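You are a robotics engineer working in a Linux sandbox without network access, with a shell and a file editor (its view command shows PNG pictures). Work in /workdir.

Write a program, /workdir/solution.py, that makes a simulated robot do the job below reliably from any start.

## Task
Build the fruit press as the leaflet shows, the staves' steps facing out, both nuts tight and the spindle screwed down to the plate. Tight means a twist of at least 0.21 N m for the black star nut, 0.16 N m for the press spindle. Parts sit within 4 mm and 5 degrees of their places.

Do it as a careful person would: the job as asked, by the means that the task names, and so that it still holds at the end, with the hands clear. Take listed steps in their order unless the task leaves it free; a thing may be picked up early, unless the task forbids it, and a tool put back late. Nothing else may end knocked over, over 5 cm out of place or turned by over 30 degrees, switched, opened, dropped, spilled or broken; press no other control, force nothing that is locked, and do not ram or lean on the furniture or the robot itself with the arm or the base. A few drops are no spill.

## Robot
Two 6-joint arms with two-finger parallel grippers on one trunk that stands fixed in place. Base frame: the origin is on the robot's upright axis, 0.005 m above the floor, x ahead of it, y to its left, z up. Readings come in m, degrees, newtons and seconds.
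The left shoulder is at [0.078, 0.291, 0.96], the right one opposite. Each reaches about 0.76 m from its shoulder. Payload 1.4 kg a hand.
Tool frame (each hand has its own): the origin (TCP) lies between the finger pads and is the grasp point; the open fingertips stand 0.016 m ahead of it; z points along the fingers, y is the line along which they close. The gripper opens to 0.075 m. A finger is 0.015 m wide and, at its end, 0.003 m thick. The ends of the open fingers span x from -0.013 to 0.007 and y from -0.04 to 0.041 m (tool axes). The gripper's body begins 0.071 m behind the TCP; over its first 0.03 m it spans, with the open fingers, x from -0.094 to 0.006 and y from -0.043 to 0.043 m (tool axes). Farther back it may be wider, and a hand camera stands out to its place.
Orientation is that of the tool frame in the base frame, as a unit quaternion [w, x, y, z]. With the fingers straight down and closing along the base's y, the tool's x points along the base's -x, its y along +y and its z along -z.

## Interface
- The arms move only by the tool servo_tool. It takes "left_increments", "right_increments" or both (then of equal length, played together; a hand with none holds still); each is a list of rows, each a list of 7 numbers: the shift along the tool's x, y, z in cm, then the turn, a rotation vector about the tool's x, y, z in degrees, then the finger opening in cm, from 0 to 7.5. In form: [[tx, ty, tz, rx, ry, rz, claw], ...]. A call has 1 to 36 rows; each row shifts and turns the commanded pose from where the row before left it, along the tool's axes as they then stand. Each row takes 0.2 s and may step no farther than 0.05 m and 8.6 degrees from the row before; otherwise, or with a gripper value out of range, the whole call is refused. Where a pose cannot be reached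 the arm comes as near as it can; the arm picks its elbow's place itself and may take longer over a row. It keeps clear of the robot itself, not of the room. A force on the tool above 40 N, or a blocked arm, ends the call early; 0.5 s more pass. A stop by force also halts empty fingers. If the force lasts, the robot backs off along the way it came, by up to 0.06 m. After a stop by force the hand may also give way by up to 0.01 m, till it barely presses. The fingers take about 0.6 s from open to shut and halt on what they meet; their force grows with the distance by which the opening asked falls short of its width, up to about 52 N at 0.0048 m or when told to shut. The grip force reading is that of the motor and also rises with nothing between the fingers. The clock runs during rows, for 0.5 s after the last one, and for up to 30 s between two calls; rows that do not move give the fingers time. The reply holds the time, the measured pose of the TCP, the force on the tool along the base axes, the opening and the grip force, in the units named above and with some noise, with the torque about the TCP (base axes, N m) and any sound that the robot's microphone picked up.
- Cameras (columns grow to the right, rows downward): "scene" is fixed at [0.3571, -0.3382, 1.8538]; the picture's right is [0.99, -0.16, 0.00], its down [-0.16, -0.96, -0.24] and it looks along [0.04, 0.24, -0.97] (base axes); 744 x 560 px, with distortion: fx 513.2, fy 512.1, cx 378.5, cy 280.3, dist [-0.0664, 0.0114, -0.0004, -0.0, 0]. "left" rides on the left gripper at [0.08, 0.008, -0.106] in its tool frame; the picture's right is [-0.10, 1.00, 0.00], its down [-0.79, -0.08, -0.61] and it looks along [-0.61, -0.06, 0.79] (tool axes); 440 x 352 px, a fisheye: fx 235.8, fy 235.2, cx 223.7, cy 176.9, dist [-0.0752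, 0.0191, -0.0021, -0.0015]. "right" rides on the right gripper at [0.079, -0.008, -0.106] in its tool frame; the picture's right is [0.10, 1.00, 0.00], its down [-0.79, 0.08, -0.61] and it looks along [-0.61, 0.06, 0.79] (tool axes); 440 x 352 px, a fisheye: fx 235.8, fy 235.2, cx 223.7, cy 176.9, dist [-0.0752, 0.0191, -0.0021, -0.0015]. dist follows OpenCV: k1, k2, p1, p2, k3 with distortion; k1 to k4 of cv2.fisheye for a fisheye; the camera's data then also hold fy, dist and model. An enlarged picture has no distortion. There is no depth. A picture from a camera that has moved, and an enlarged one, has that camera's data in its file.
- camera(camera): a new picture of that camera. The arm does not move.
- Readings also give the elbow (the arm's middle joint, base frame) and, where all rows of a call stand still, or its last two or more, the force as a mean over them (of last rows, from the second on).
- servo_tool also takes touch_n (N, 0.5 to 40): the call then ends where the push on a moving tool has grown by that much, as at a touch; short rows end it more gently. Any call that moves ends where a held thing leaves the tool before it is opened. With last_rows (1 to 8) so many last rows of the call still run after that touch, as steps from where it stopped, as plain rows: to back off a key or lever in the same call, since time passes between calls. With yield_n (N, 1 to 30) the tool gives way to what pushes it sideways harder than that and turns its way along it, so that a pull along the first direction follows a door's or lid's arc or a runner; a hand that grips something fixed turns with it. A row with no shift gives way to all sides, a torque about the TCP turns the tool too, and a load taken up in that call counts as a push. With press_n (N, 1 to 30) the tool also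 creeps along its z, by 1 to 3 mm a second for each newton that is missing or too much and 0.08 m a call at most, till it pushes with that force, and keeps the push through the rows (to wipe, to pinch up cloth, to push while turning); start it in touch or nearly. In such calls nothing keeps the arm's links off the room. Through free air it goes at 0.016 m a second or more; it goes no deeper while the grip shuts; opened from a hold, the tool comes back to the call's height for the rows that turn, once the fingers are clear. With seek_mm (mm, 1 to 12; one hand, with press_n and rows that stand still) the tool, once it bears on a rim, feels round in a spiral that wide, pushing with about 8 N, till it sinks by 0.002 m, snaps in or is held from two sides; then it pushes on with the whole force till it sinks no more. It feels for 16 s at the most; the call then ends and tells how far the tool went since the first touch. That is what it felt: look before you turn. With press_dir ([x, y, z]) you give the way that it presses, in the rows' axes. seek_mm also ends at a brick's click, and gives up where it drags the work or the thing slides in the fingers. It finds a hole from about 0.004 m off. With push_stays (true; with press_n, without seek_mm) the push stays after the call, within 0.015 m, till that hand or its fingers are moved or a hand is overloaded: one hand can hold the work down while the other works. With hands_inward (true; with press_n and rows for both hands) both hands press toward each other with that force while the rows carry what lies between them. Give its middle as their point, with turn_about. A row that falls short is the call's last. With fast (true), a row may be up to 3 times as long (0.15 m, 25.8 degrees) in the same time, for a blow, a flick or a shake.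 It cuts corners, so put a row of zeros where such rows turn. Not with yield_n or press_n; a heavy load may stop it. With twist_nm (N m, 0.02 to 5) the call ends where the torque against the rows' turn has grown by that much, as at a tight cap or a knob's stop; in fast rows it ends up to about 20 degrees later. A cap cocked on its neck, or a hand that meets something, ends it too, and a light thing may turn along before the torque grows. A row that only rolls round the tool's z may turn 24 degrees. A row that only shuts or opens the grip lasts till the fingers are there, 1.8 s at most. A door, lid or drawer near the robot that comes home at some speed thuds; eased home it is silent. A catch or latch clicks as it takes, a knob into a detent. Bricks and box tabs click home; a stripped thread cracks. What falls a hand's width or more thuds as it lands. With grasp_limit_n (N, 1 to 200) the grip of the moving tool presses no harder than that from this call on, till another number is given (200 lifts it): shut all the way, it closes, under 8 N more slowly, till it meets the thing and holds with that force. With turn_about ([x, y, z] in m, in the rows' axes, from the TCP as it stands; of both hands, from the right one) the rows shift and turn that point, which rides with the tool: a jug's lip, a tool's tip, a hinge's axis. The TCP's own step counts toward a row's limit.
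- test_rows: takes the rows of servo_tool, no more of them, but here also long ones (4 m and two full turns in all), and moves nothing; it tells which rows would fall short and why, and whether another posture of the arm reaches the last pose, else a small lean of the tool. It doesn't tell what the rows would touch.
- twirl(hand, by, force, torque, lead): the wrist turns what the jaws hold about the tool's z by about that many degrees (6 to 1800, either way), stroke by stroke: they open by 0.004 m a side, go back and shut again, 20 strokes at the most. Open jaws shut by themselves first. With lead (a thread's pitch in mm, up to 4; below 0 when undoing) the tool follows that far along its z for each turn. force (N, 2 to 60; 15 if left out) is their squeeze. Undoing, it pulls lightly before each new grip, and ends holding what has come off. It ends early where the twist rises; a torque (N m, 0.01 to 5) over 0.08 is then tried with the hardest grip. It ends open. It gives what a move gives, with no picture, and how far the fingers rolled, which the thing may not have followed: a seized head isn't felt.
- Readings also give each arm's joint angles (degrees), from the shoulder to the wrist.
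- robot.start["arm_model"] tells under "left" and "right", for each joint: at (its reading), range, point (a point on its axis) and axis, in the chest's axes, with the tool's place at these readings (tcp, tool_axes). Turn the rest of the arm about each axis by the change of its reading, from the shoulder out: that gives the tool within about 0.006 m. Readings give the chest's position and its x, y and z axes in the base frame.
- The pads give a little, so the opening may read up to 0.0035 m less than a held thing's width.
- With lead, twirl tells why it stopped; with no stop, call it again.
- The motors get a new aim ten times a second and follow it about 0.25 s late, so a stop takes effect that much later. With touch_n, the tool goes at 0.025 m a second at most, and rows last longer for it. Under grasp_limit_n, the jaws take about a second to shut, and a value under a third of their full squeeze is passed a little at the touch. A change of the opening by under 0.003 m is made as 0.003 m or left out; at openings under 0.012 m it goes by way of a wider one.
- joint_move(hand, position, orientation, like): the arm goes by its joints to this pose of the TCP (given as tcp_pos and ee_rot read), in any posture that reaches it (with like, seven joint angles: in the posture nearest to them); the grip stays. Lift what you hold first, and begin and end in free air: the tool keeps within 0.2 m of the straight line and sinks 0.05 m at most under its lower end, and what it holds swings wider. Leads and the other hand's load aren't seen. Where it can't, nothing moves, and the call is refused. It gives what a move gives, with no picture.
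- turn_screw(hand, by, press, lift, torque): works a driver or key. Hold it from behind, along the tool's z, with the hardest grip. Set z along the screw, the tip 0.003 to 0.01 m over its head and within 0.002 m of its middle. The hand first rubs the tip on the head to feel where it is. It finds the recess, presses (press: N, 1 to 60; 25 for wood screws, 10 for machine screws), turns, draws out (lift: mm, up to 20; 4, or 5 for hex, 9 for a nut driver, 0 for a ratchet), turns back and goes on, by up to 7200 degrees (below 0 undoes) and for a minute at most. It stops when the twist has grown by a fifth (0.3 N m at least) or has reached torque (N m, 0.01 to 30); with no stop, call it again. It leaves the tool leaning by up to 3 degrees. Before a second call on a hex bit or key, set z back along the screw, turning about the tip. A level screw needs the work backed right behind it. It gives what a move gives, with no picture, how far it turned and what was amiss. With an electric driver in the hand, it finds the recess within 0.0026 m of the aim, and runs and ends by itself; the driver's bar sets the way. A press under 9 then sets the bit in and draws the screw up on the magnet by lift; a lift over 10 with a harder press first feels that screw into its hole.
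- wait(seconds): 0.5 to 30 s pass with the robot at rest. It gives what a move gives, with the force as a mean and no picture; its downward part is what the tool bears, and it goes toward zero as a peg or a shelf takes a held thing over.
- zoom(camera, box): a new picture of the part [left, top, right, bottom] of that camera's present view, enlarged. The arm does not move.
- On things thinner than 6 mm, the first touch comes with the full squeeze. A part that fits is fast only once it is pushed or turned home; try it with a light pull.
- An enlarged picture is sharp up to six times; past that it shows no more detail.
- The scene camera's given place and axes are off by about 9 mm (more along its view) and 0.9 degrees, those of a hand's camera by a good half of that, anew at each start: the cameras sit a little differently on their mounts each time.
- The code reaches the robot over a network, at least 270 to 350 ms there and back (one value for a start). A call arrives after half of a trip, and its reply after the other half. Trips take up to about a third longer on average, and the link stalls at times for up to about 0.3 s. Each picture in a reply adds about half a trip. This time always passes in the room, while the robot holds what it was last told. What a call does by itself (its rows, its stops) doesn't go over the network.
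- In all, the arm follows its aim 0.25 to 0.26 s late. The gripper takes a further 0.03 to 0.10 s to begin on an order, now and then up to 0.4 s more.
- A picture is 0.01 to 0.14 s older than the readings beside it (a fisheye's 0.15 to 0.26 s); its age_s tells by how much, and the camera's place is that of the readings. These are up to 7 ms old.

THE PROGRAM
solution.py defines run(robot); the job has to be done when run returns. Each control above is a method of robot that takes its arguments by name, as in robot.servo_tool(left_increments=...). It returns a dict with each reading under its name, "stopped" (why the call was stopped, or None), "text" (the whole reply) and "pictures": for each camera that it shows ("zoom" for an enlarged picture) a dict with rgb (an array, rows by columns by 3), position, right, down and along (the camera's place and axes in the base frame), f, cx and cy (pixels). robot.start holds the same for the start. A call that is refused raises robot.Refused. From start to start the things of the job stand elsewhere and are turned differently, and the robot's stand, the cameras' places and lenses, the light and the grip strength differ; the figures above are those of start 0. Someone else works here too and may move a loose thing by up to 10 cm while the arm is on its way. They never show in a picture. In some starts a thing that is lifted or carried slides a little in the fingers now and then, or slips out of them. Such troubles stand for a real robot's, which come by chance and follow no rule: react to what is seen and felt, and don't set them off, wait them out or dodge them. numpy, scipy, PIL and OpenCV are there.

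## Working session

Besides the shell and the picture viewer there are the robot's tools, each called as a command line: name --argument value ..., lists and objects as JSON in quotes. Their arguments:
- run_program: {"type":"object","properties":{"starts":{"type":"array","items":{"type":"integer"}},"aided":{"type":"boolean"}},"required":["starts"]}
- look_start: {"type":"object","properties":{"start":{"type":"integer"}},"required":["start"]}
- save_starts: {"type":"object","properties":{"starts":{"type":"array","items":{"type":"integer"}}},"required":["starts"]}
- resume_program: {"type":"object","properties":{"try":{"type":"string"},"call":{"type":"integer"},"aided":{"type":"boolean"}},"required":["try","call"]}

Start 0 reads:
time_s: 0.0
left_tcp_pos: [0.2976, 0.1494, 1.0255]
left_ee_rot: [0.002, 0.005, 1.0, -0.011]
left_contact_force: [-0.1, -0.1, -0.5]
left_torque: [-0.02, -0.03, -0.03]
left_width: 0.0752
left_grasp_force: 0.2
left_joint angles: [27.7, 10.5, 0.0, 82.7, 86.0, 89.0, 27.1]
left_elbow: [0.12, 0.2681, 1.2199]
right_tcp_pos: [0.2754, -0.4452, 1.0081]
right_ee_rot: [-0.003, 0.008, 1.0, 0.003]
right_contact_force: [0.1, -0.4, 0.6]
right_torque: [-0.05, -0.02, -0.03]
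right_width: 0.0752
right_grasp_force: 0.0
right_joint angles: [-29.5, 6.2, 0.0, 91.7, 82.5, 89.9, -28.5]
right_elbow: [0.1021, -0.324, 1.2221]
chest position: [-0.0, -0.0001, 0.9601]
chest axes: [[1.0, 0.0004, 0.0], [-0.0004, 1.0, 0.0], [0.0, 0.0, 1.0]]
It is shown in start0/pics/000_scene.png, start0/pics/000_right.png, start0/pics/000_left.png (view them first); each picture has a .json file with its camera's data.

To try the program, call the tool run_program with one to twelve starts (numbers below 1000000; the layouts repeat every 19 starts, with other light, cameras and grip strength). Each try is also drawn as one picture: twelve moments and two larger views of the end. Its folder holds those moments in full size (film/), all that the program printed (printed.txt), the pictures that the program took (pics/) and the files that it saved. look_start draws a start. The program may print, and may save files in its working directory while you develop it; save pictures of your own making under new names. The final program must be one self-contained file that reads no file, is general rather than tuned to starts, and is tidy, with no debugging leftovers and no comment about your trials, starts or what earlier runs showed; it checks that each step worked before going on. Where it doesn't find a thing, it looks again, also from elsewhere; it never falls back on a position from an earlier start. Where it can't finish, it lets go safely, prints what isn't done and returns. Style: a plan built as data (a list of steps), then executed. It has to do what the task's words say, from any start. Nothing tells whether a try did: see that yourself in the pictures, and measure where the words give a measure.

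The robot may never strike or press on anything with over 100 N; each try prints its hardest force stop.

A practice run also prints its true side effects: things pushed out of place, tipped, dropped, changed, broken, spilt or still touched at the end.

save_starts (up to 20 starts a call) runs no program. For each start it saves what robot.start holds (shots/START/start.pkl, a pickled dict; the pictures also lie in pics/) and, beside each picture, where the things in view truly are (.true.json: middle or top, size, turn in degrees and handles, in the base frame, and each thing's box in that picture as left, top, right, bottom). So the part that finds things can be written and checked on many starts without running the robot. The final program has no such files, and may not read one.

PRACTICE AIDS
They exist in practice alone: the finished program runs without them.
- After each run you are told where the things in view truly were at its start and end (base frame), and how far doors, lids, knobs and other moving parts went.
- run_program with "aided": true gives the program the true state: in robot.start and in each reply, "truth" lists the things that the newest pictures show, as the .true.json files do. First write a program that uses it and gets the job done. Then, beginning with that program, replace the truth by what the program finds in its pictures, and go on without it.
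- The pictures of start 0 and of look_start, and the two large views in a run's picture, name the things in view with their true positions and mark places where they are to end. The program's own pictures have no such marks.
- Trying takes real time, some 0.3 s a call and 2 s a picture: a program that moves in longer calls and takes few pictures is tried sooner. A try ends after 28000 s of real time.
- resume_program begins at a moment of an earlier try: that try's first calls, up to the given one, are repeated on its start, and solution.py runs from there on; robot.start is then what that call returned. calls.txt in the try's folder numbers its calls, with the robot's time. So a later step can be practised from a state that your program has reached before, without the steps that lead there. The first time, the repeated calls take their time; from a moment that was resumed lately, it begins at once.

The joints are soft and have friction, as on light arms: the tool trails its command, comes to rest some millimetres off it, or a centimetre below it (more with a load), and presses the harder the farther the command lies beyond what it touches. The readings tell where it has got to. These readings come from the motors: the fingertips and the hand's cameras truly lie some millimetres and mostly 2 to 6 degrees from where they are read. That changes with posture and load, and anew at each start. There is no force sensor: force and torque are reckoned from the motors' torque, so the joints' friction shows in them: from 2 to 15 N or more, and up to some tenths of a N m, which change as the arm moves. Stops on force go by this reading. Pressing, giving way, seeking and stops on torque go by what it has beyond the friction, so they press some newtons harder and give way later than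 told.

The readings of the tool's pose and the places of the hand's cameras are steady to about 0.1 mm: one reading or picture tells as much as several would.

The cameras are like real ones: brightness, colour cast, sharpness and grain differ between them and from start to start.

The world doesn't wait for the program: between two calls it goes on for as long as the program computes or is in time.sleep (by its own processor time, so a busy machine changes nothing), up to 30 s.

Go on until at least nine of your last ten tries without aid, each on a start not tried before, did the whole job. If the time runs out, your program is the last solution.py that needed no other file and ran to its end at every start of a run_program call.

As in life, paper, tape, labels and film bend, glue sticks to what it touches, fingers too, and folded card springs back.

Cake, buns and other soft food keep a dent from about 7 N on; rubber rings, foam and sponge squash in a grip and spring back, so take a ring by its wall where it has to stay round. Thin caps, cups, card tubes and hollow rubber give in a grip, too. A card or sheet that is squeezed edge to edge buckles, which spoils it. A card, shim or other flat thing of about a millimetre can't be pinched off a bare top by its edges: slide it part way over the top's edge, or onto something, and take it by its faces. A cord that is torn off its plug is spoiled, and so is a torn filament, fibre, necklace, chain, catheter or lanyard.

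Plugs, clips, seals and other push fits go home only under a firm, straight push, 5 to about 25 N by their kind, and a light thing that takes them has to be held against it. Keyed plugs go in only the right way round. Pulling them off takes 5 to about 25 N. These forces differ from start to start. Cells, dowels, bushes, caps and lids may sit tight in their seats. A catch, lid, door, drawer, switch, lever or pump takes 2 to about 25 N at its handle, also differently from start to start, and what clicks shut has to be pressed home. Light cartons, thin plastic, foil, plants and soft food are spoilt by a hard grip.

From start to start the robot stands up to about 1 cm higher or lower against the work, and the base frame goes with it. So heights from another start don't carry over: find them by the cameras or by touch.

```bash
cd /workdir; ls -laR . | head -50; cat start0/pics/*.json; nproc; python3 -c "import cv2, scipy, numpy; print(cv2.__version__, scipy.__version__, numpy.__version__)"
```

```text
.:
total 16
drwxr-xr-x  4 agent agent 4096 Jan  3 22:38 .
drwxr-xr-x 22 root  root  4096 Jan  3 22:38 ..
drwxr-xr-x  2 agent agent 4096 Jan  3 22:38 pics
drwxr-xr-x  3 agent agent 4096 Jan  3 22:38 start0

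./pics:
total 8
drwxr-xr-x 2 agent agent 4096 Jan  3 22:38 .
drwxr-xr-x 4 agent agent 4096 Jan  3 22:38 ..

./start0:
total 12
drwxr-xr-x 3 agent agent 4096 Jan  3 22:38 .
drwxr-xr-x 4 agent agent 4096 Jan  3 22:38 ..
drwxr-xr-x 2 agent agent 4096 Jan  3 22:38 pics

./start0/pics:
total 1128
drwxr-xr-x 2 agent agent   4096 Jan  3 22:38 .
drwxr-xr-x 3 agent agent   4096 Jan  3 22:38 ..
-rw-r--r-- 1 agent agent    275 Jan  1  1970 000_left.json
-rw-r--r-- 1 agent agent 263302 Jan  1  1970 000_left.png
-rw-r--r-- 1 agent agent    277 Jan  1  1970 000_right.json
-rw-r--r-- 1 agent agent 232318 Jan  1  1970 000_right.png
-rw-r--r-- 1 agent agent    271 Jan  1  1970 000_scene.json
-rw-r--r-- 1 agent agent 634865 Jan  1  1970 000_scene.png
{"position": [0.2184, 0.1619, 1.132], "right": [0.1073, 0.994, -0.0215], "down": [0.7822, -0.0711, 0.619], "along": [0.6138, -0.0833, -0.7851], "f": 235.8, "cx": 223.7, "cy": 176.9, "fy": 235.2, "dist": [-0.0752, 0.0191, -0.0021, -0.0015], "model": "fisheye", "age_s": 0.227}{"position": [0.1968, -0.4526, 1.1159], "right": [-0.0808, 0.9967, 0.0064], "down": [0.7912, 0.0602, 0.6087], "along": [0.6063, 0.0541, -0.7934], "f": 235.8, "cx": 223.7, "cy": 176.9, "fy": 235.2, "dist": [-0.0752, 0.0191, -0.0021, -0.0015], "model": "fisheye", "age_s": 0.194}{"position": [0.3571, -0.3382, 1.8538], "right": [0.9863, -0.1649, 0.0], "down": [-0.16, -0.9569, -0.2424], "along": [0.04, 0.2391, -0.9702], "f": 513.2, "cx": 378.5, "cy": 280.3, "fy": 512.1, "dist": [-0.0664, 0.0114, -0.0004, -0.0, 0], "model": "radial", "age_s": 0.04}2
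4.12.0 1.16.1 2.3.5
```

View /workdir/start0/pics/000_scene.png

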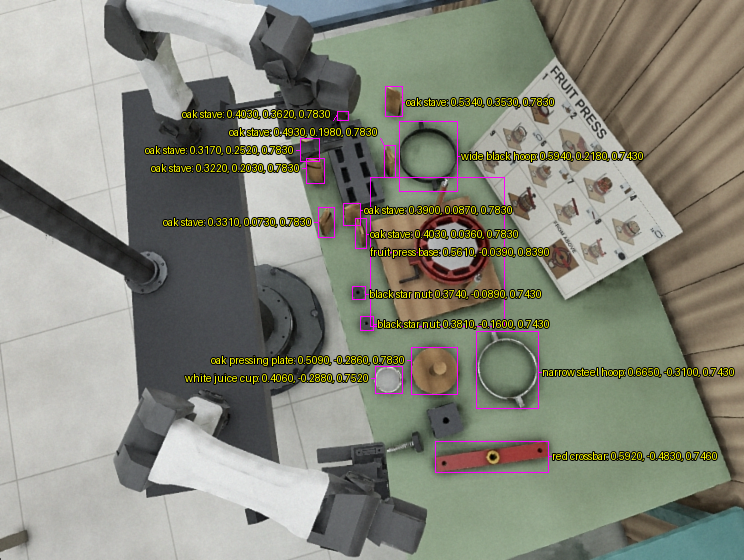

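View /workdir/start0/pics/000_right.png

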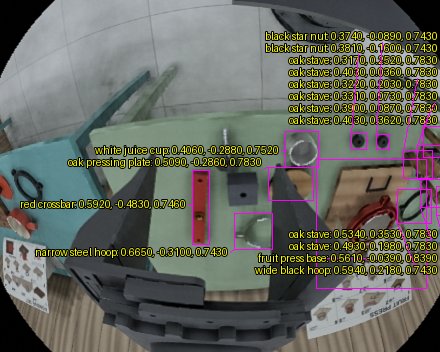

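View /workdir/start0/pics/000_left.png

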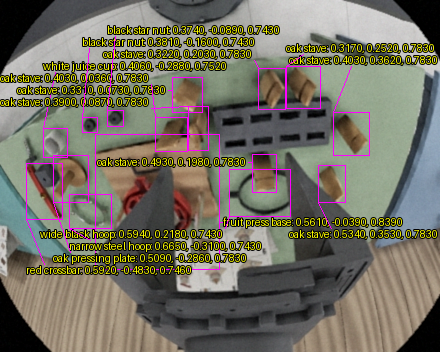

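save_starts --starts '[0,1,2,3,4,5,6,7,8,9,10,11,12,13,14,15,16,17,18]'

```text
shots/0: start.pkl, pics/000_scene.true.json, pics/000_right.true.json, pics/000_left.true.json
shots/1: start.pkl, pics/000_scene.true.json, pics/000_right.true.json, pics/000_left.true.json
shots/2: start.pkl, pics/000_scene.true.json, pics/000_right.true.json, pics/000_left.true.json
shots/3: start.pkl, pics/000_scene.true.json, pics/000_right.true.json, pics/000_left.true.json
shots/4: start.pkl, pics/000_scene.true.json, pics/000_right.true.json, pics/000_left.true.json
shots/5: start.pkl, pics/000_scene.true.json, pics/000_right.true.json, pics/000_left.true.json
shots/6: start.pkl, pics/000_scene.true.json, pics/000_right.true.json, pics/000_left.true.json
shots/7: start.pkl, pics/000_scene.true.json, pics/000_right.true.json, pics/000_left.true.json
shots/8: start.pkl, pics/000_scene.true.json, pics/000_right.true.json, pics/000_left.true.json
shots/9: start.pkl, pics/000_scene.true.json, pics/000_right.true.json, pics/000_left.true.json
shots/10: start.pkl, pics/000_scene.true.json, pics/000_right.true.json, pics/000_left.true.json
shots/11: start.pkl, pics/000_scene.true.json, pics/000_right.true.json, pics/000_left.true.json
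shots/12: start.pkl, pics/000_scene.true.json, pics/000_right.true.json, pics/000_left.true.json
shots/13: start.pkl, pics/000_scene.true.json, pics/000_right.true.json, pics/000_left.true.json
shots/14: start.pkl, pics/000_scene.true.json, pics/000_right.true.json, pics/000_left.true.json
shots/15: start.pkl, pics/000_scene.true.json, pics/000_right.true.json, pics/000_left.true.json
shots/16: start.pkl, pics/000_scene.true.json, pics/000_right.true.json, pics/000_left.true.json
shots/17: start.pkl, pics/000_scene.true.json, pics/000_right.true.json, pics/000_left.true.json
shots/18: start.pkl, pics/000_scene.true.json, pics/000_right.true.json, pics/000_left.true.json
```

```bash
cd /workdir; cat > solution.py <<'E'
import pickle, json
def run(robot):
    s=robot.start
    print(s.keys())
    for k,v in s.items():
        if k!='pictures': print(k, v)
    print([a for a in dir(robot) if not a.startswith('_')])
    for box in ([460,50,700,310],[480,70,604,163],[460,120,584,213],[540,120,664,213],[500,180,624,273],[560,170,684,263],[520,215,644,308],[370,170,520,330],[400,205,524,298],[370,320,550,480],[290,90,470,250],[340,390,464,483]):
        r=robot.zoom(camera='scene',box=box)
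        print(r['text'], {k:(v if k!='rgb' else v.shape) for k,v in r['pictures']['zoom'].items()})
E
```

```text
(no output)
```

run_program --starts '[0]' --aided true

```text
start 0: the program ran to its end; ended at 6 s after 12 calls; force stops 0; side effects: none; picture: runs/002_start0/film.png
truly, at the start (base frame, m): fruit press base middle [0.561, -0.039, 0.839], turned -84.0 degrees; white juice cup middle [0.406, -0.288, 0.752], turned 168.0 degrees; oak stave middle [0.403, 0.362, 0.783], turned 146.0 degrees; oak stave middle [0.39, 0.087, 0.783], turned 12.0 degrees; oak stave middle [0.331, 0.073, 0.783], turned -130.0 degrees; oak stave middle [0.322, 0.203, 0.783], turned 155.0 degrees; oak stave middle [0.534, 0.353, 0.783], turned -41.0 degrees; oak stave middle [0.493, 0.198, 0.783], turned 101.0 degrees; oak stave middle [0.403, 0.036, 0.783], turned -81.0 degrees; oak stave middle [0.317, 0.252, 0.783], turned 161.0 degrees; wide black hoop middle [0.594, 0.218, 0.743], turned -90.0 degrees; narrow steel hoop middle [0.665, -0.31, 0.743], turned -81.0 degrees; oak pressing plate middle [0.509, -0.286, 0.783], turned 98.0 degrees; red crossbar middle [0.592, -0.483, 0.746], turned 177.0 degrees; black star nut middle [0.381, -0.16, 0.743], turned -113.0 degrees; black star nut middle [0.374, -0.089, 0.743], turned 11.0 degrees
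truly, at the end (base frame, m): fruit press base middle [0.561, -0.039, 0.839], turned -84.0 degrees; white juice cup middle [0.406, -0.288, 0.752], turned 168.0 degrees; oak stave middle [0.403, 0.362, 0.783], turned 146.0 degrees; oak stave middle [0.39, 0.087, 0.783], turned 12.0 degrees; oak stave middle [0.331, 0.073, 0.783], turned -130.0 degrees; oak stave middle [0.322, 0.203, 0.783], turned 155.0 degrees; oak stave middle [0.534, 0.353, 0.783], turned -41.0 degrees; oak stave middle [0.493, 0.198, 0.783], turned 101.0 degrees; oak stave middle [0.403, 0.036, 0.783], turned -81.0 degrees; oak stave middle [0.317, 0.252, 0.783], turned 161.0 degrees; wide black hoop middle [0.594, 0.218, 0.743], turned -90.0 degrees; narrow steel hoop middle [0.665, -0.31, 0.743], turned -81.0 degrees; oak pressing plate middle [0.509, -0.286, 0.783], turned 98.0 degrees; red crossbar middle [0.592, -0.483, 0.746], turned 177.0 degrees; black star nut middle [0.381, -0.16, 0.743], turned -113.0 degrees; black star nut middle [0.374, -0.089, 0.743], turned 11.0 degrees
: 946.1, 'age_s': 0.034, 'rgb': (564, 744, 3)}
5.82 times; it has an f, cx and cy of its own {'position': array([ 0.3571, -0.3382,  1.8538]), 'right': array([ 0.9863, -0.1649,  0.    ]), 'down': array([-0.16  , -0.9569, -0.2424]), 'along': array([ 0.04  ,  0.2391, -0.9702]), 'f': 2986.3, 'cx': -710.0, 'cy': 600.7, 'age_s': 0.032, 'rgb': (564, 744, 3)}
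5.70 times; it has an f, cx and cy of its own {'position': array([ 0.3571, -0.3382,  1.8538]), 'right': array([ 0.9863, -0.1649,  0.    ]), 'down': array([-0.16  , -0.9569, -0.2424]), 'along': array([ 0.04  ,  0.2391, -0.9702]), 'f': 2923.4, 'cx': -1042.7, 'cy': 654.8, 'age_s': 0.023, 'rgb': (564, 744, 3)}
5.80 times; it has an f, cx and cy of its own {'position': array([ 0.3571, -0.3382,  1.8538]), 'right': array([ 0.9863, -0.1649,  0.    ]), 'down': array([-0.16  , -0.9569, -0.2424]), 'along': array([ 0.04  ,  0.2391, -0.9702]), 'f': 2976.3, 'cx': -825.0, 'cy': 393.2, 'age_s': 0.027, 'rgb': (564, 744, 3)}
3.49 times; it has an f, cx and cy of its own {'position': array([ 0.3571, -0.3382,  1.8538]), 'right': array([ 0.9863, -0.1649,  0.    ]), 'down': array([-0.16  , -0.9569, -0.2424]), 'along': array([ 0.04  ,  0.2391, -0.9702]), 'f': 1793.4, 'cx': 137.6, 'cy': 389.2, 'age_s': 0.022, 'rgb': (564, 744, 3)}
5.96 times; it has an f, cx and cy of its own {'position': array([ 0.3571, -0.3382,  1.8538]), 'right': array([ 0.9863, -0.1649,  0.    ]), 'down': array([-0.16  , -0.9569, -0.2424]), 'along': array([ 0.04  ,  0.2391, -0.9702]), 'f': 3056.3, 'cx': -128.3, 'cy': 455.2, 'age_s': 0.026, 'rgb': (564, 744, 3)}
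3.44 times; it has an f, cx and cy of its own {'position': array([ 0.3571, -0.3382,  1.8538]), 'right': array([ 0.9863, -0.1649,  0.    ]), 'down': array([-0.16  , -0.9569, -0.2424]), 'along': array([ 0.04  ,  0.2391, -0.9702]), 'f': 1766.0, 'cx': 86.3, 'cy': -137.0, 'age_s': 0.031, 'rgb': (564, 744, 3)}
3.48 times; it has an f, cx and cy of its own {'position': array([ 0.3571, -0.3382,  1.8538]), 'right': array([ 0.9863, -0.1649,  0.    ]), 'down': array([-0.16  , -0.9569, -0.2424]), 'along': array([ 0.04  ,  0.2391, -0.9702]), 'f': 1783.8, 'cx': 366.7, 'cy': 670.0, 'age_s': 0.045, 'rgb': (564, 744, 3)}
5.91 times; it has an f, cx and cy of its own {'position': array([ 0.3571, -0.3382,  1.8538]), 'right': array([ 0.9863, -0.1649,  0.    ]), 'down': array([-0.16  , -0.9569, -0.2424]), 'along': array([ 0.04  ,  0.2391, -0.9702]), 'f': 3033.6, 'cx': 231.0, 'cy': -652.1, 'age_s': 0.03, 'rgb': (564, 744, 3)}
```

```bash
cd /workdir; ls -R runs/002_start0 | head -60; head -c 9000 runs/002_start0/printed.txt; cat shots/0/pics/000_scene.true.json
```

```text
runs/002_start0:
calls.txt
film
film.png
pics
printed.txt
solution.py

runs/002_start0/film:
00_0s.png
01_0s.png
02_0s.png
03_5s.png
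04_5s.png
05_5s.png
06_5s.png
07_5s.png
08_5s.png
09_6s.png
10_6s.png
11_6s.png

runs/002_start0/pics:
000_left.json
000_left.png
000_right.json
000_right.png
000_scene.json
000_scene.png
001_zoom.json
001_zoom.png
002_zoom.json
002_zoom.png
003_zoom.json
003_zoom.png
004_zoom.json
004_zoom.png
005_zoom.json
005_zoom.png
006_zoom.json
006_zoom.png
007_zoom.json
007_zoom.png
008_zoom.json
008_zoom.png
009_zoom.json
009_zoom.png
010_zoom.json
010_zoom.png
011_zoom.json
011_zoom.png
012_zoom.json
012_zoom.png
dict_keys(['stopped', 'text', 'time_s', 'left_tcp_pos', 'left_ee_rot', 'left_contact_force', 'left_torque', 'left_width', 'left_grasp_force', 'left_joint angles', 'left_elbow', 'right_tcp_pos', 'right_ee_rot', 'right_contact_force', 'right_torque', 'right_width', 'right_grasp_force', 'right_joint angles', 'right_elbow', 'chest position', 'chest axes', 'truth', 'pictures', 'arm_model'])
stopped None
text time_s: 0.0
left_tcp_pos: [0.2976, 0.1494, 1.0255]
left_ee_rot: [0.002, 0.005, 1.0, -0.011]
left_contact_force: [-0.1, -0.1, -0.5]
left_torque: [-0.02, -0.03, -0.03]
left_width: 0.0752
left_grasp_force: 0.2
left_joint angles: [27.7, 10.5, 0.0, 82.7, 86.0, 89.0, 27.1]
left_elbow: [0.12, 0.2681, 1.2199]
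right_tcp_pos: [0.2754, -0.4452, 1.0081]
right_ee_rot: [-0.003, 0.008, 1.0, 0.003]
right_contact_force: [0.1, -0.4, 0.6]
right_torque: [-0.05, -0.02, -0.03]
right_width: 0.0752
right_grasp_force: 0.0
right_joint angles: [-29.5, 6.2, 0.0, 91.7, 82.5, 89.9, -28.5]
right_elbow: [0.1021, -0.324, 1.2221]
chest position: [-0.0, -0.0001, 0.9601]
chest axes: [[1.0, 0.0004, 0.0], [-0.0004, 1.0, 0.0], [0.0, 0.0, 1.0]]
time_s 0.0
left_tcp_pos [0.2976, 0.1494, 1.0255]
left_ee_rot [0.002, 0.005, 1.0, -0.011]
left_contact_force [-0.1, -0.1, -0.5]
left_torque [-0.02, -0.03, -0.03]
left_width 0.0752
left_grasp_force 0.2
left_joint angles [27.7, 10.5, 0.0, 82.7, 86.0, 89.0, 27.1]
left_elbow [0.12, 0.2681, 1.2199]
right_tcp_pos [0.2754, -0.4452, 1.0081]
right_ee_rot [-0.003, 0.008, 1.0, 0.003]
right_contact_force [0.1, -0.4, 0.6]
right_torque [-0.05, -0.02, -0.03]
right_width 0.0752
right_grasp_force 0.0
right_joint angles [-29.5, 6.2, 0.0, 91.7, 82.5, 89.9, -28.5]
right_elbow [0.1021, -0.324, 1.2221]
chest position [-0.0, -0.0001, 0.9601]
chest axes [[1.0, 0.0004, 0.0], [-0.0004, 1.0, 0.0], [0.0, 0.0, 1.0]]
truth [{'name': 'fruit press base', 'centre': [0.561, -0.039, 0.839], 'size': [0.25, 0.24, 0.207], 'yaw': -84.0, 'tilt': 0, 'foot_top_z': [0.735, 0.942]}, {'name': 'white juice cup', 'centre': [0.406, -0.288, 0.752], 'size': [0.056, 0.056, 0.034], 'yaw': 168.0, 'tilt': 0, 'foot_top_z': [0.735, 0.769]}, {'name': 'oak stave', 'centre': [0.403, 0.362, 0.783], 'size': [0.036, 0.013, 0.095], 'yaw': 146.0, 'tilt': 0, 'foot_top_z': [0.735, 0.83]}, {'name': 'oak stave', 'centre': [0.39, 0.087, 0.783], 'size': [0.036, 0.013, 0.095], 'yaw': 12.0, 'tilt': 0, 'foot_top_z': [0.735, 0.83]}, {'name': 'oak stave', 'centre': [0.331, 0.073, 0.783], 'size': [0.036, 0.013, 0.095], 'yaw': -130.0, 'tilt':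 0, 'foot_top_z': [0.735, 0.83]}, {'name': 'oak stave', 'centre': [0.322, 0.203, 0.783], 'size': [0.036, 0.013, 0.095], 'yaw': 155.0, 'tilt': 0, 'foot_top_z': [0.735, 0.83]}, {'name': 'oak stave', 'centre': [0.534, 0.353, 0.783], 'size': [0.036, 0.013, 0.095], 'yaw': -41.0, 'tilt': 0, 'foot_top_z': [0.735, 0.83]}, {'name': 'oak stave', 'centre': [0.493, 0.198, 0.783], 'size': [0.036, 0.013, 0.095], 'yaw': 101.0, 'tilt': 0, 'foot_top_z': [0.735, 0.83]}, {'name': 'oak stave', 'centre': [0.403, 0.036, 0.783], 'size': [0.036, 0.013, 0.095], 'yaw': -81.0, 'tilt': 0, 'foot_top_z': [0.735, 0.83]}, {'name': 'oak stave', 'centre': [0.317, 0.252, 0.783], 'size': [0.036, 0.013, 0.095], 'yaw': 161.0, 'tilt': 0, 'foot_top_z': [0.735, 0.83]}, {'name': 'wide black hoop', 'centre': [0.594, 0.218, 0.743], 'size': [0.182, 0.139, 0.016], 'yaw': -90.0, 'tilt': 0, 'foot_top_z': [0.735, 0.751]}, {'name': 'narrow steel hoop', 'centre': [0.665, -0.31, 0.743], 'size': [0.173, 0.13, 0.016], 'yaw': -81.0, 'tilt': 0, 'foot_top_z': [0.735, 0.751]}, {'name': 'oak pressing plate', 'centre': [0.509, -0.286, 0.783], 'size': [0.099, 0.099, 0.096], 'yaw': 98.0, 'tilt': 0, 'foot_top_z': [0.735, 0.831]}, {'name': 'red crossbar', 'centre': [0.592, -0.483, 0.746], 'size': [0.236, 0.03, 0.022], 'yaw': 177.0, 'tilt': 0, 'foot_top_z': [0.735, 0.757]}, {'name': 'black star nut', 'centre': [0.381, -0.16, 0.743], 'size': [0.03, 0.03, 0.016], 'yaw': -113.0, 'tilt': 0, 'foot_top_z': [0.735, 0.751]}, {'name': 'black star nut', 'centre': [0.374, -0.089, 0.743], 'size': [0.03, 0.03, 0.016], 'yaw': 11.0, 'tilt': 0, 'foot_top_z': [0.735, 0.751]}]
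arm_model {'left': {'at': [27.67, 10.47, 0.0, 82.69, 85.97, 88.98, 27.09], 'range': [[-148.0, 173.0], [-88.0, 118.0], [0.0, 0.0], [2.0, 175.0], [-88.0, 88.0], [2.0, 178.0], [-118.0, 118.0]], 'point': [[0.06, 0.3, -0.0409], [0.0777, 0.2907, 0.0], [0.0777, 0.2907, 0.0], [0.1202, 0.2684, 0.2596], [0.3397, 0.1533, 0.306], [0.3757, 0.1344, 0.2326], [0.3409, 0.152, 0.1967]], 'axis': [[0.0, 0.0, -1.0], [0.4645, 0.8856, 0.0], [0.0, 0.0, 0.0], [0.4645, 0.8856, 0.0], [0.4645, 0.8856, 0.0], [0.8855, -0.4644, 0.0152], [-0.0052, 0.0228, 0.9997]], 'slides': [False, False, False, False, False, False, False], 'tcp': [0.2976, 0.1494, 0.0655], 'tool_axes': [[-0.9999, 0.0102, -0.0054], [0.0103, 0.9997, -0.0227], [0.0052, -0.0228, -0.9997]]}, 'right': {'at': [-29.47, 6.19, 0.0, 91.72, 82.54, 89.89, -28.5], 'range': [[-148.0, 173.0], [-88.0, 118.0], [0.0, 0.0], [2.0, 175.0], [-88.0, 88.0], [2.0, 178.0], [-118.0, 118.0]], 'point': [[0.06, -0.3, -0.0409], [0.0774, -0.3098, 0.0], [0.0774, -0.3098, 0.0], [0.1022, -0.3238, 0.2625], [0.3207, -0.4473, 0.2882], [0.3546, -0.4664, 0.2139], [0.32, -0.4468, 0.1789]], 'axis': [[0.0, 0.0, 1.0], [0.4919, 0.8707, 0.0], [0.0, 0.0, 0.0], [0.4919, 0.8707, 0.0], [0.4919, 0.8707, 0.0], [-0.8706, 0.4919, 0.0078], [-0.0059, 0.0055, -1.0]], 'slides': [False, False, False, False, False, False, False], 'tcp': [0.2752, -0.4453, 0.0482], 'tool_axes': [[-0.9998, 0.0169, 0.006], [0.0169, 0.9998, 0.0054], [-0.0059, 0.0055, -1.0]]}}
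['Refused', 'start']
2.09 times; it has an f, cx and cy of its own {'position': array([ 0.3571, -0.3382,  1.8538]), 'right': array([ 0.9863, -0.1649,  0.    ]), 'down': array([-0.16  , -0.9569, -0.2424]), 'along': array([ 0.04  ,  0.2391, -0.9702]), 'f': 1071.4, 'cx': -62.0, 'cy': 500.3, 'age_s': 0.021, 'rgb': (564, 744, 3)}
5.78 times; it has an f, cx and cy of its own {'position': array([ 0.3571, -0.3382,  1.8538]), 'right': array([ 0.9863, -0.1649,  0.    ]), 'down': array([-0.16  , -0.9569, -0.2424]), 'along': array([ 0.04  ,  0.2391, -0.9702]), 'f': 2966.4, 'cx': -590.3, 'cy': 1247.1, 'age_s': 0.035, 'rgb': (564, 744, 3)}
5.85 times; it has an f, cx and cy of its own {'position': array([ 0.3571, -0.3382,  1.8538]), 'right': array([ 0.9863, -0.1649,  0.    ]), 'down': array([-0.16  , -0.9569, -0.2424]), 'along': array([ 0.04  ,  0.2391, -0.9702]), 'f': 3000.5, 'cx': -477.8, 'cy': 957.2, 'age_s': 0.019, 'rgb': (564, 744, 3)}
5.70 times; it has an f, cx and cy of its own {'position': array([ 0.3571, -0.3382,  1.8538]), 'right': array([ 0.9863, -0.1649,  0.    ]), 'down': array([-0.16  , -0.9569, -0.2424]), 'along': array([ 0.04  ,  0.2391, -0.9702]), 'f': 2927.3, 'cx': -928.3, 'cy': 946.1, 'age_s': 0.034, 'rgb': (564, 744, 3)}
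5.82 times; it has an f, cx and cy of its own {'position': array([ 0.3571, -0.3382,  1.8538]), 'right': array([ 0.9863, -0.1649,  0.    ]), 'down': array([-0.16  , -0.9569, -0.2424]), 'along': array([ 0.04  ,  0.2391, -0.9702]), 'f': 2986.3, 'cx': -710.0, 'cy': 600.7, 'age_s': 0.032, 'rgb': (564, 744, 3)}
5.70 times; it has an f, cx and cy of its own {'position': array([ 0.3571, -0.3382,  1.8538]), 'right': array([ 0.9863, -0.1649,  0.    ]), 'down': array([-0.16  , -0.9569, -0.2424]), 'along': array([ 0.04  ,  0.2391, -0.9702]), 'f': 2923.4, 'cx': -1042.7, 'cy': 654.8, 'age_s': 0.023, 'rgb': (564, 744, 3)}
5.80 times; it has an f, cx and cy of its own {'position': array([ 0.3571, -0.3382,  1.8538]), 'right': array([ 0.9863, -0.1649,  0.    ]), 'down': array([-0.16  , -0.9569, -0.2424]), 'along': array([ 0.04  ,  0.2391, -0.9702]), 'f': 2976.3, 'cx': -825.0, 'cy': 393.2, 'age_s': 0.027, 'rgb': (564, 744, 3)}
3.49 times; it has an f, cx and cy of its own {'position': array([ 0.3571, -0.3382,  1.8538]), 'right': array([ 0.9863, -0.1649,  0.    ]), 'down': array([-0.16  , -0.9569, -0.2424]), 'along': array([ 0.04  ,  0.2391, -0.9702]), 'f': 1793.4, 'cx': 137.6, 'cy': 389.2, 'age_s': 0.022, 'rgb': (564, 744, 3)}
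5.96 times; it has an f, cx and cy of its own {'position': array([ 0.3571, -0.3382,  1.8538]), 'right': array([ 0.9863, -0.1649,  0.    ]), 'down': array([-0.16  , -0.9569, -0.2424]), 'along': array([ 0.04  ,  0.2391, -0.9702]), 'f': 3056.3, 'cx': -128.3, 'cy': 455.2, 'age_s': 0.026, 'rgb': (564, 744, 3)}
3.44 times; it has an f, cx and cy of its own {'position': array([ 0.3571, -0.3382,  1.8538]), 'right': array([ 0.9863, -0.1649,  0.    ]), 'down': array([-0.16  , -0.9569, -0.2424]), 'along': array([ 0.04  ,  0.2391, -0.9702]), 'f': 1766.0, 'cx': 86.3, 'cy': -137.0, 'age_s': 0.031, 'rgb': (564, 744, 3)}
3.48 times; it has an f, cx and cy of its own {'position': array([ 0.3571, -0.3382,  1.8538]), 'right': array([ 0.9863, -0.1649,  0.    ]), 'down': array([-0.16  , -0.9569, -0.2424]), 'along': array([ 0.04  ,  0.2391, -0.9702]), 'f': 1783.8, 'cx': 366.7, 'cy': 670.0, 'age_s': 0.045, 'rgb': (564, 744, 3)}
5.91 times; it h{"time_s": 0.0, "things": [{"name": "fruit press base", "centre": [0.561, -0.039, 0.839], "size": [0.25, 0.24, 0.207], "yaw": -84.0, "tilt": 0, "foot_top_z": [0.735, 0.942], "box": [370, 177, 504, 326]}, {"name": "white juice cup", "centre": [0.406, -0.288, 0.752], "size": [0.056, 0.056, 0.034], "yaw": 168.0, "tilt": 0, "foot_top_z": [0.735, 0.769], "box": [375, 366, 402, 393]}, {"name": "oak stave", "centre": [0.403, 0.362, 0.783], "size": [0.036, 0.013, 0.095], "yaw": 146.0, "tilt": 0, "foot_top_z": [0.735, 0.83], "box": [337, 111, 348, 120]}, {"name": "oak stave", "centre": [0.39, 0.087, 0.783], "size": [0.036, 0.013, 0.095], "yaw": 12.0, "tilt": 0, "foot_top_z": [0.735, 0.83], "box": [343, 203, 360, 225]}, {"name": "oak stave", "centre": [0.331, 0.073, 0.783], "size": [0.036, 0.013, 0.095], "yaw": -130.0, "tilt": 0, "foot_top_z": [0.735, 0.83], "box":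 [318, 207, 334, 237]}, {"name": "oak stave", "centre": [0.322, 0.203, 0.783], "size": [0.036, 0.013, 0.095], "yaw": 155.0, "tilt": 0, "foot_top_z": [0.735, 0.83], "box": [306, 158, 324, 183]}, {"name": "oak stave", "centre": [0.534, 0.353, 0.783], "size": [0.036, 0.013, 0.095], "yaw": -41.0, "tilt": 0, "foot_top_z": [0.735, 0.83], "box": [385, 86, 402, 116]}, {"name": "oak stave", "centre": [0.493, 0.198, 0.783], "size": [0.036, 0.013, 0.095], "yaw": 101.0, "tilt": 0, "foot_top_z": [0.735, 0.83], "box": [384, 145, 395, 177]}, {"name": "oak stave", "centre": [0.403, 0.036, 0.783], "size": [0.036, 0.013, 0.095], "yaw": -81.0, "tilt": 0, "foot_top_z": [0.735, 0.83], "box": [355, 218, 366, 248]}, {"name": "oak stave", "centre": [0.317, 0.252, 0.783], "size": [0.036, 0.013, 0.095], "yaw": 161.0, "tilt": 0, "foot_top_z": [0.735, 0.83], "box": [300, 138, 319, 161]}, {"name": "wide black hoop", "centre": [0.594, 0.218, 0.743], "size": [0.182, 0.139, 0.016], "yaw": -90.0, "tilt": 0, "foot_top_z": [0.735, 0.751], "box": [399, 121, 457, 191]}, {"name": "narrow steel hoop", "centre": [0.665, -0.31, 0.743], "size": [0.173, 0.13, 0.016], "yaw": -81.0, "tilt": 0, "foot_top_z": [0.735, 0.751], "box": [476, 331, 538, 408]}, {"name": "oak pressing plate", "centre": [0.509, -0.286, 0.783], "size": [0.099, 0.099, 0.096], "yaw": 98.0, "tilt": 0, "foot_top_z": [0.735, 0.831], "box": [411, 347, 457, 394]}, {"name": "red crossbar", "centre": [0.592, -0.483, 0.746], "size": [0.236, 0.03, 0.022], "yaw": 177.0, "tilt": 0, "foot_top_z": [0.735, 0.757], "box": [435, 441, 548, 472]}, {"name": "black star nut", "centre": [0.381, -0.16, 0.743], "size": [0.03, 0.03, 0.016], "yaw": -113.0, "tilt": 0, "foot_top_z": [0.735, 0.751], "box": [360, 316, 373, 330]}, {"name": "black star nut", "centre": [0.374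, -0.089, 0.743], "size": [0.03, 0.03, 0.016], "yaw": 11.0, "tilt": 0, "foot_top_z": [0.735, 0.751], "box": [352, 286, 365, 299]}]}
```

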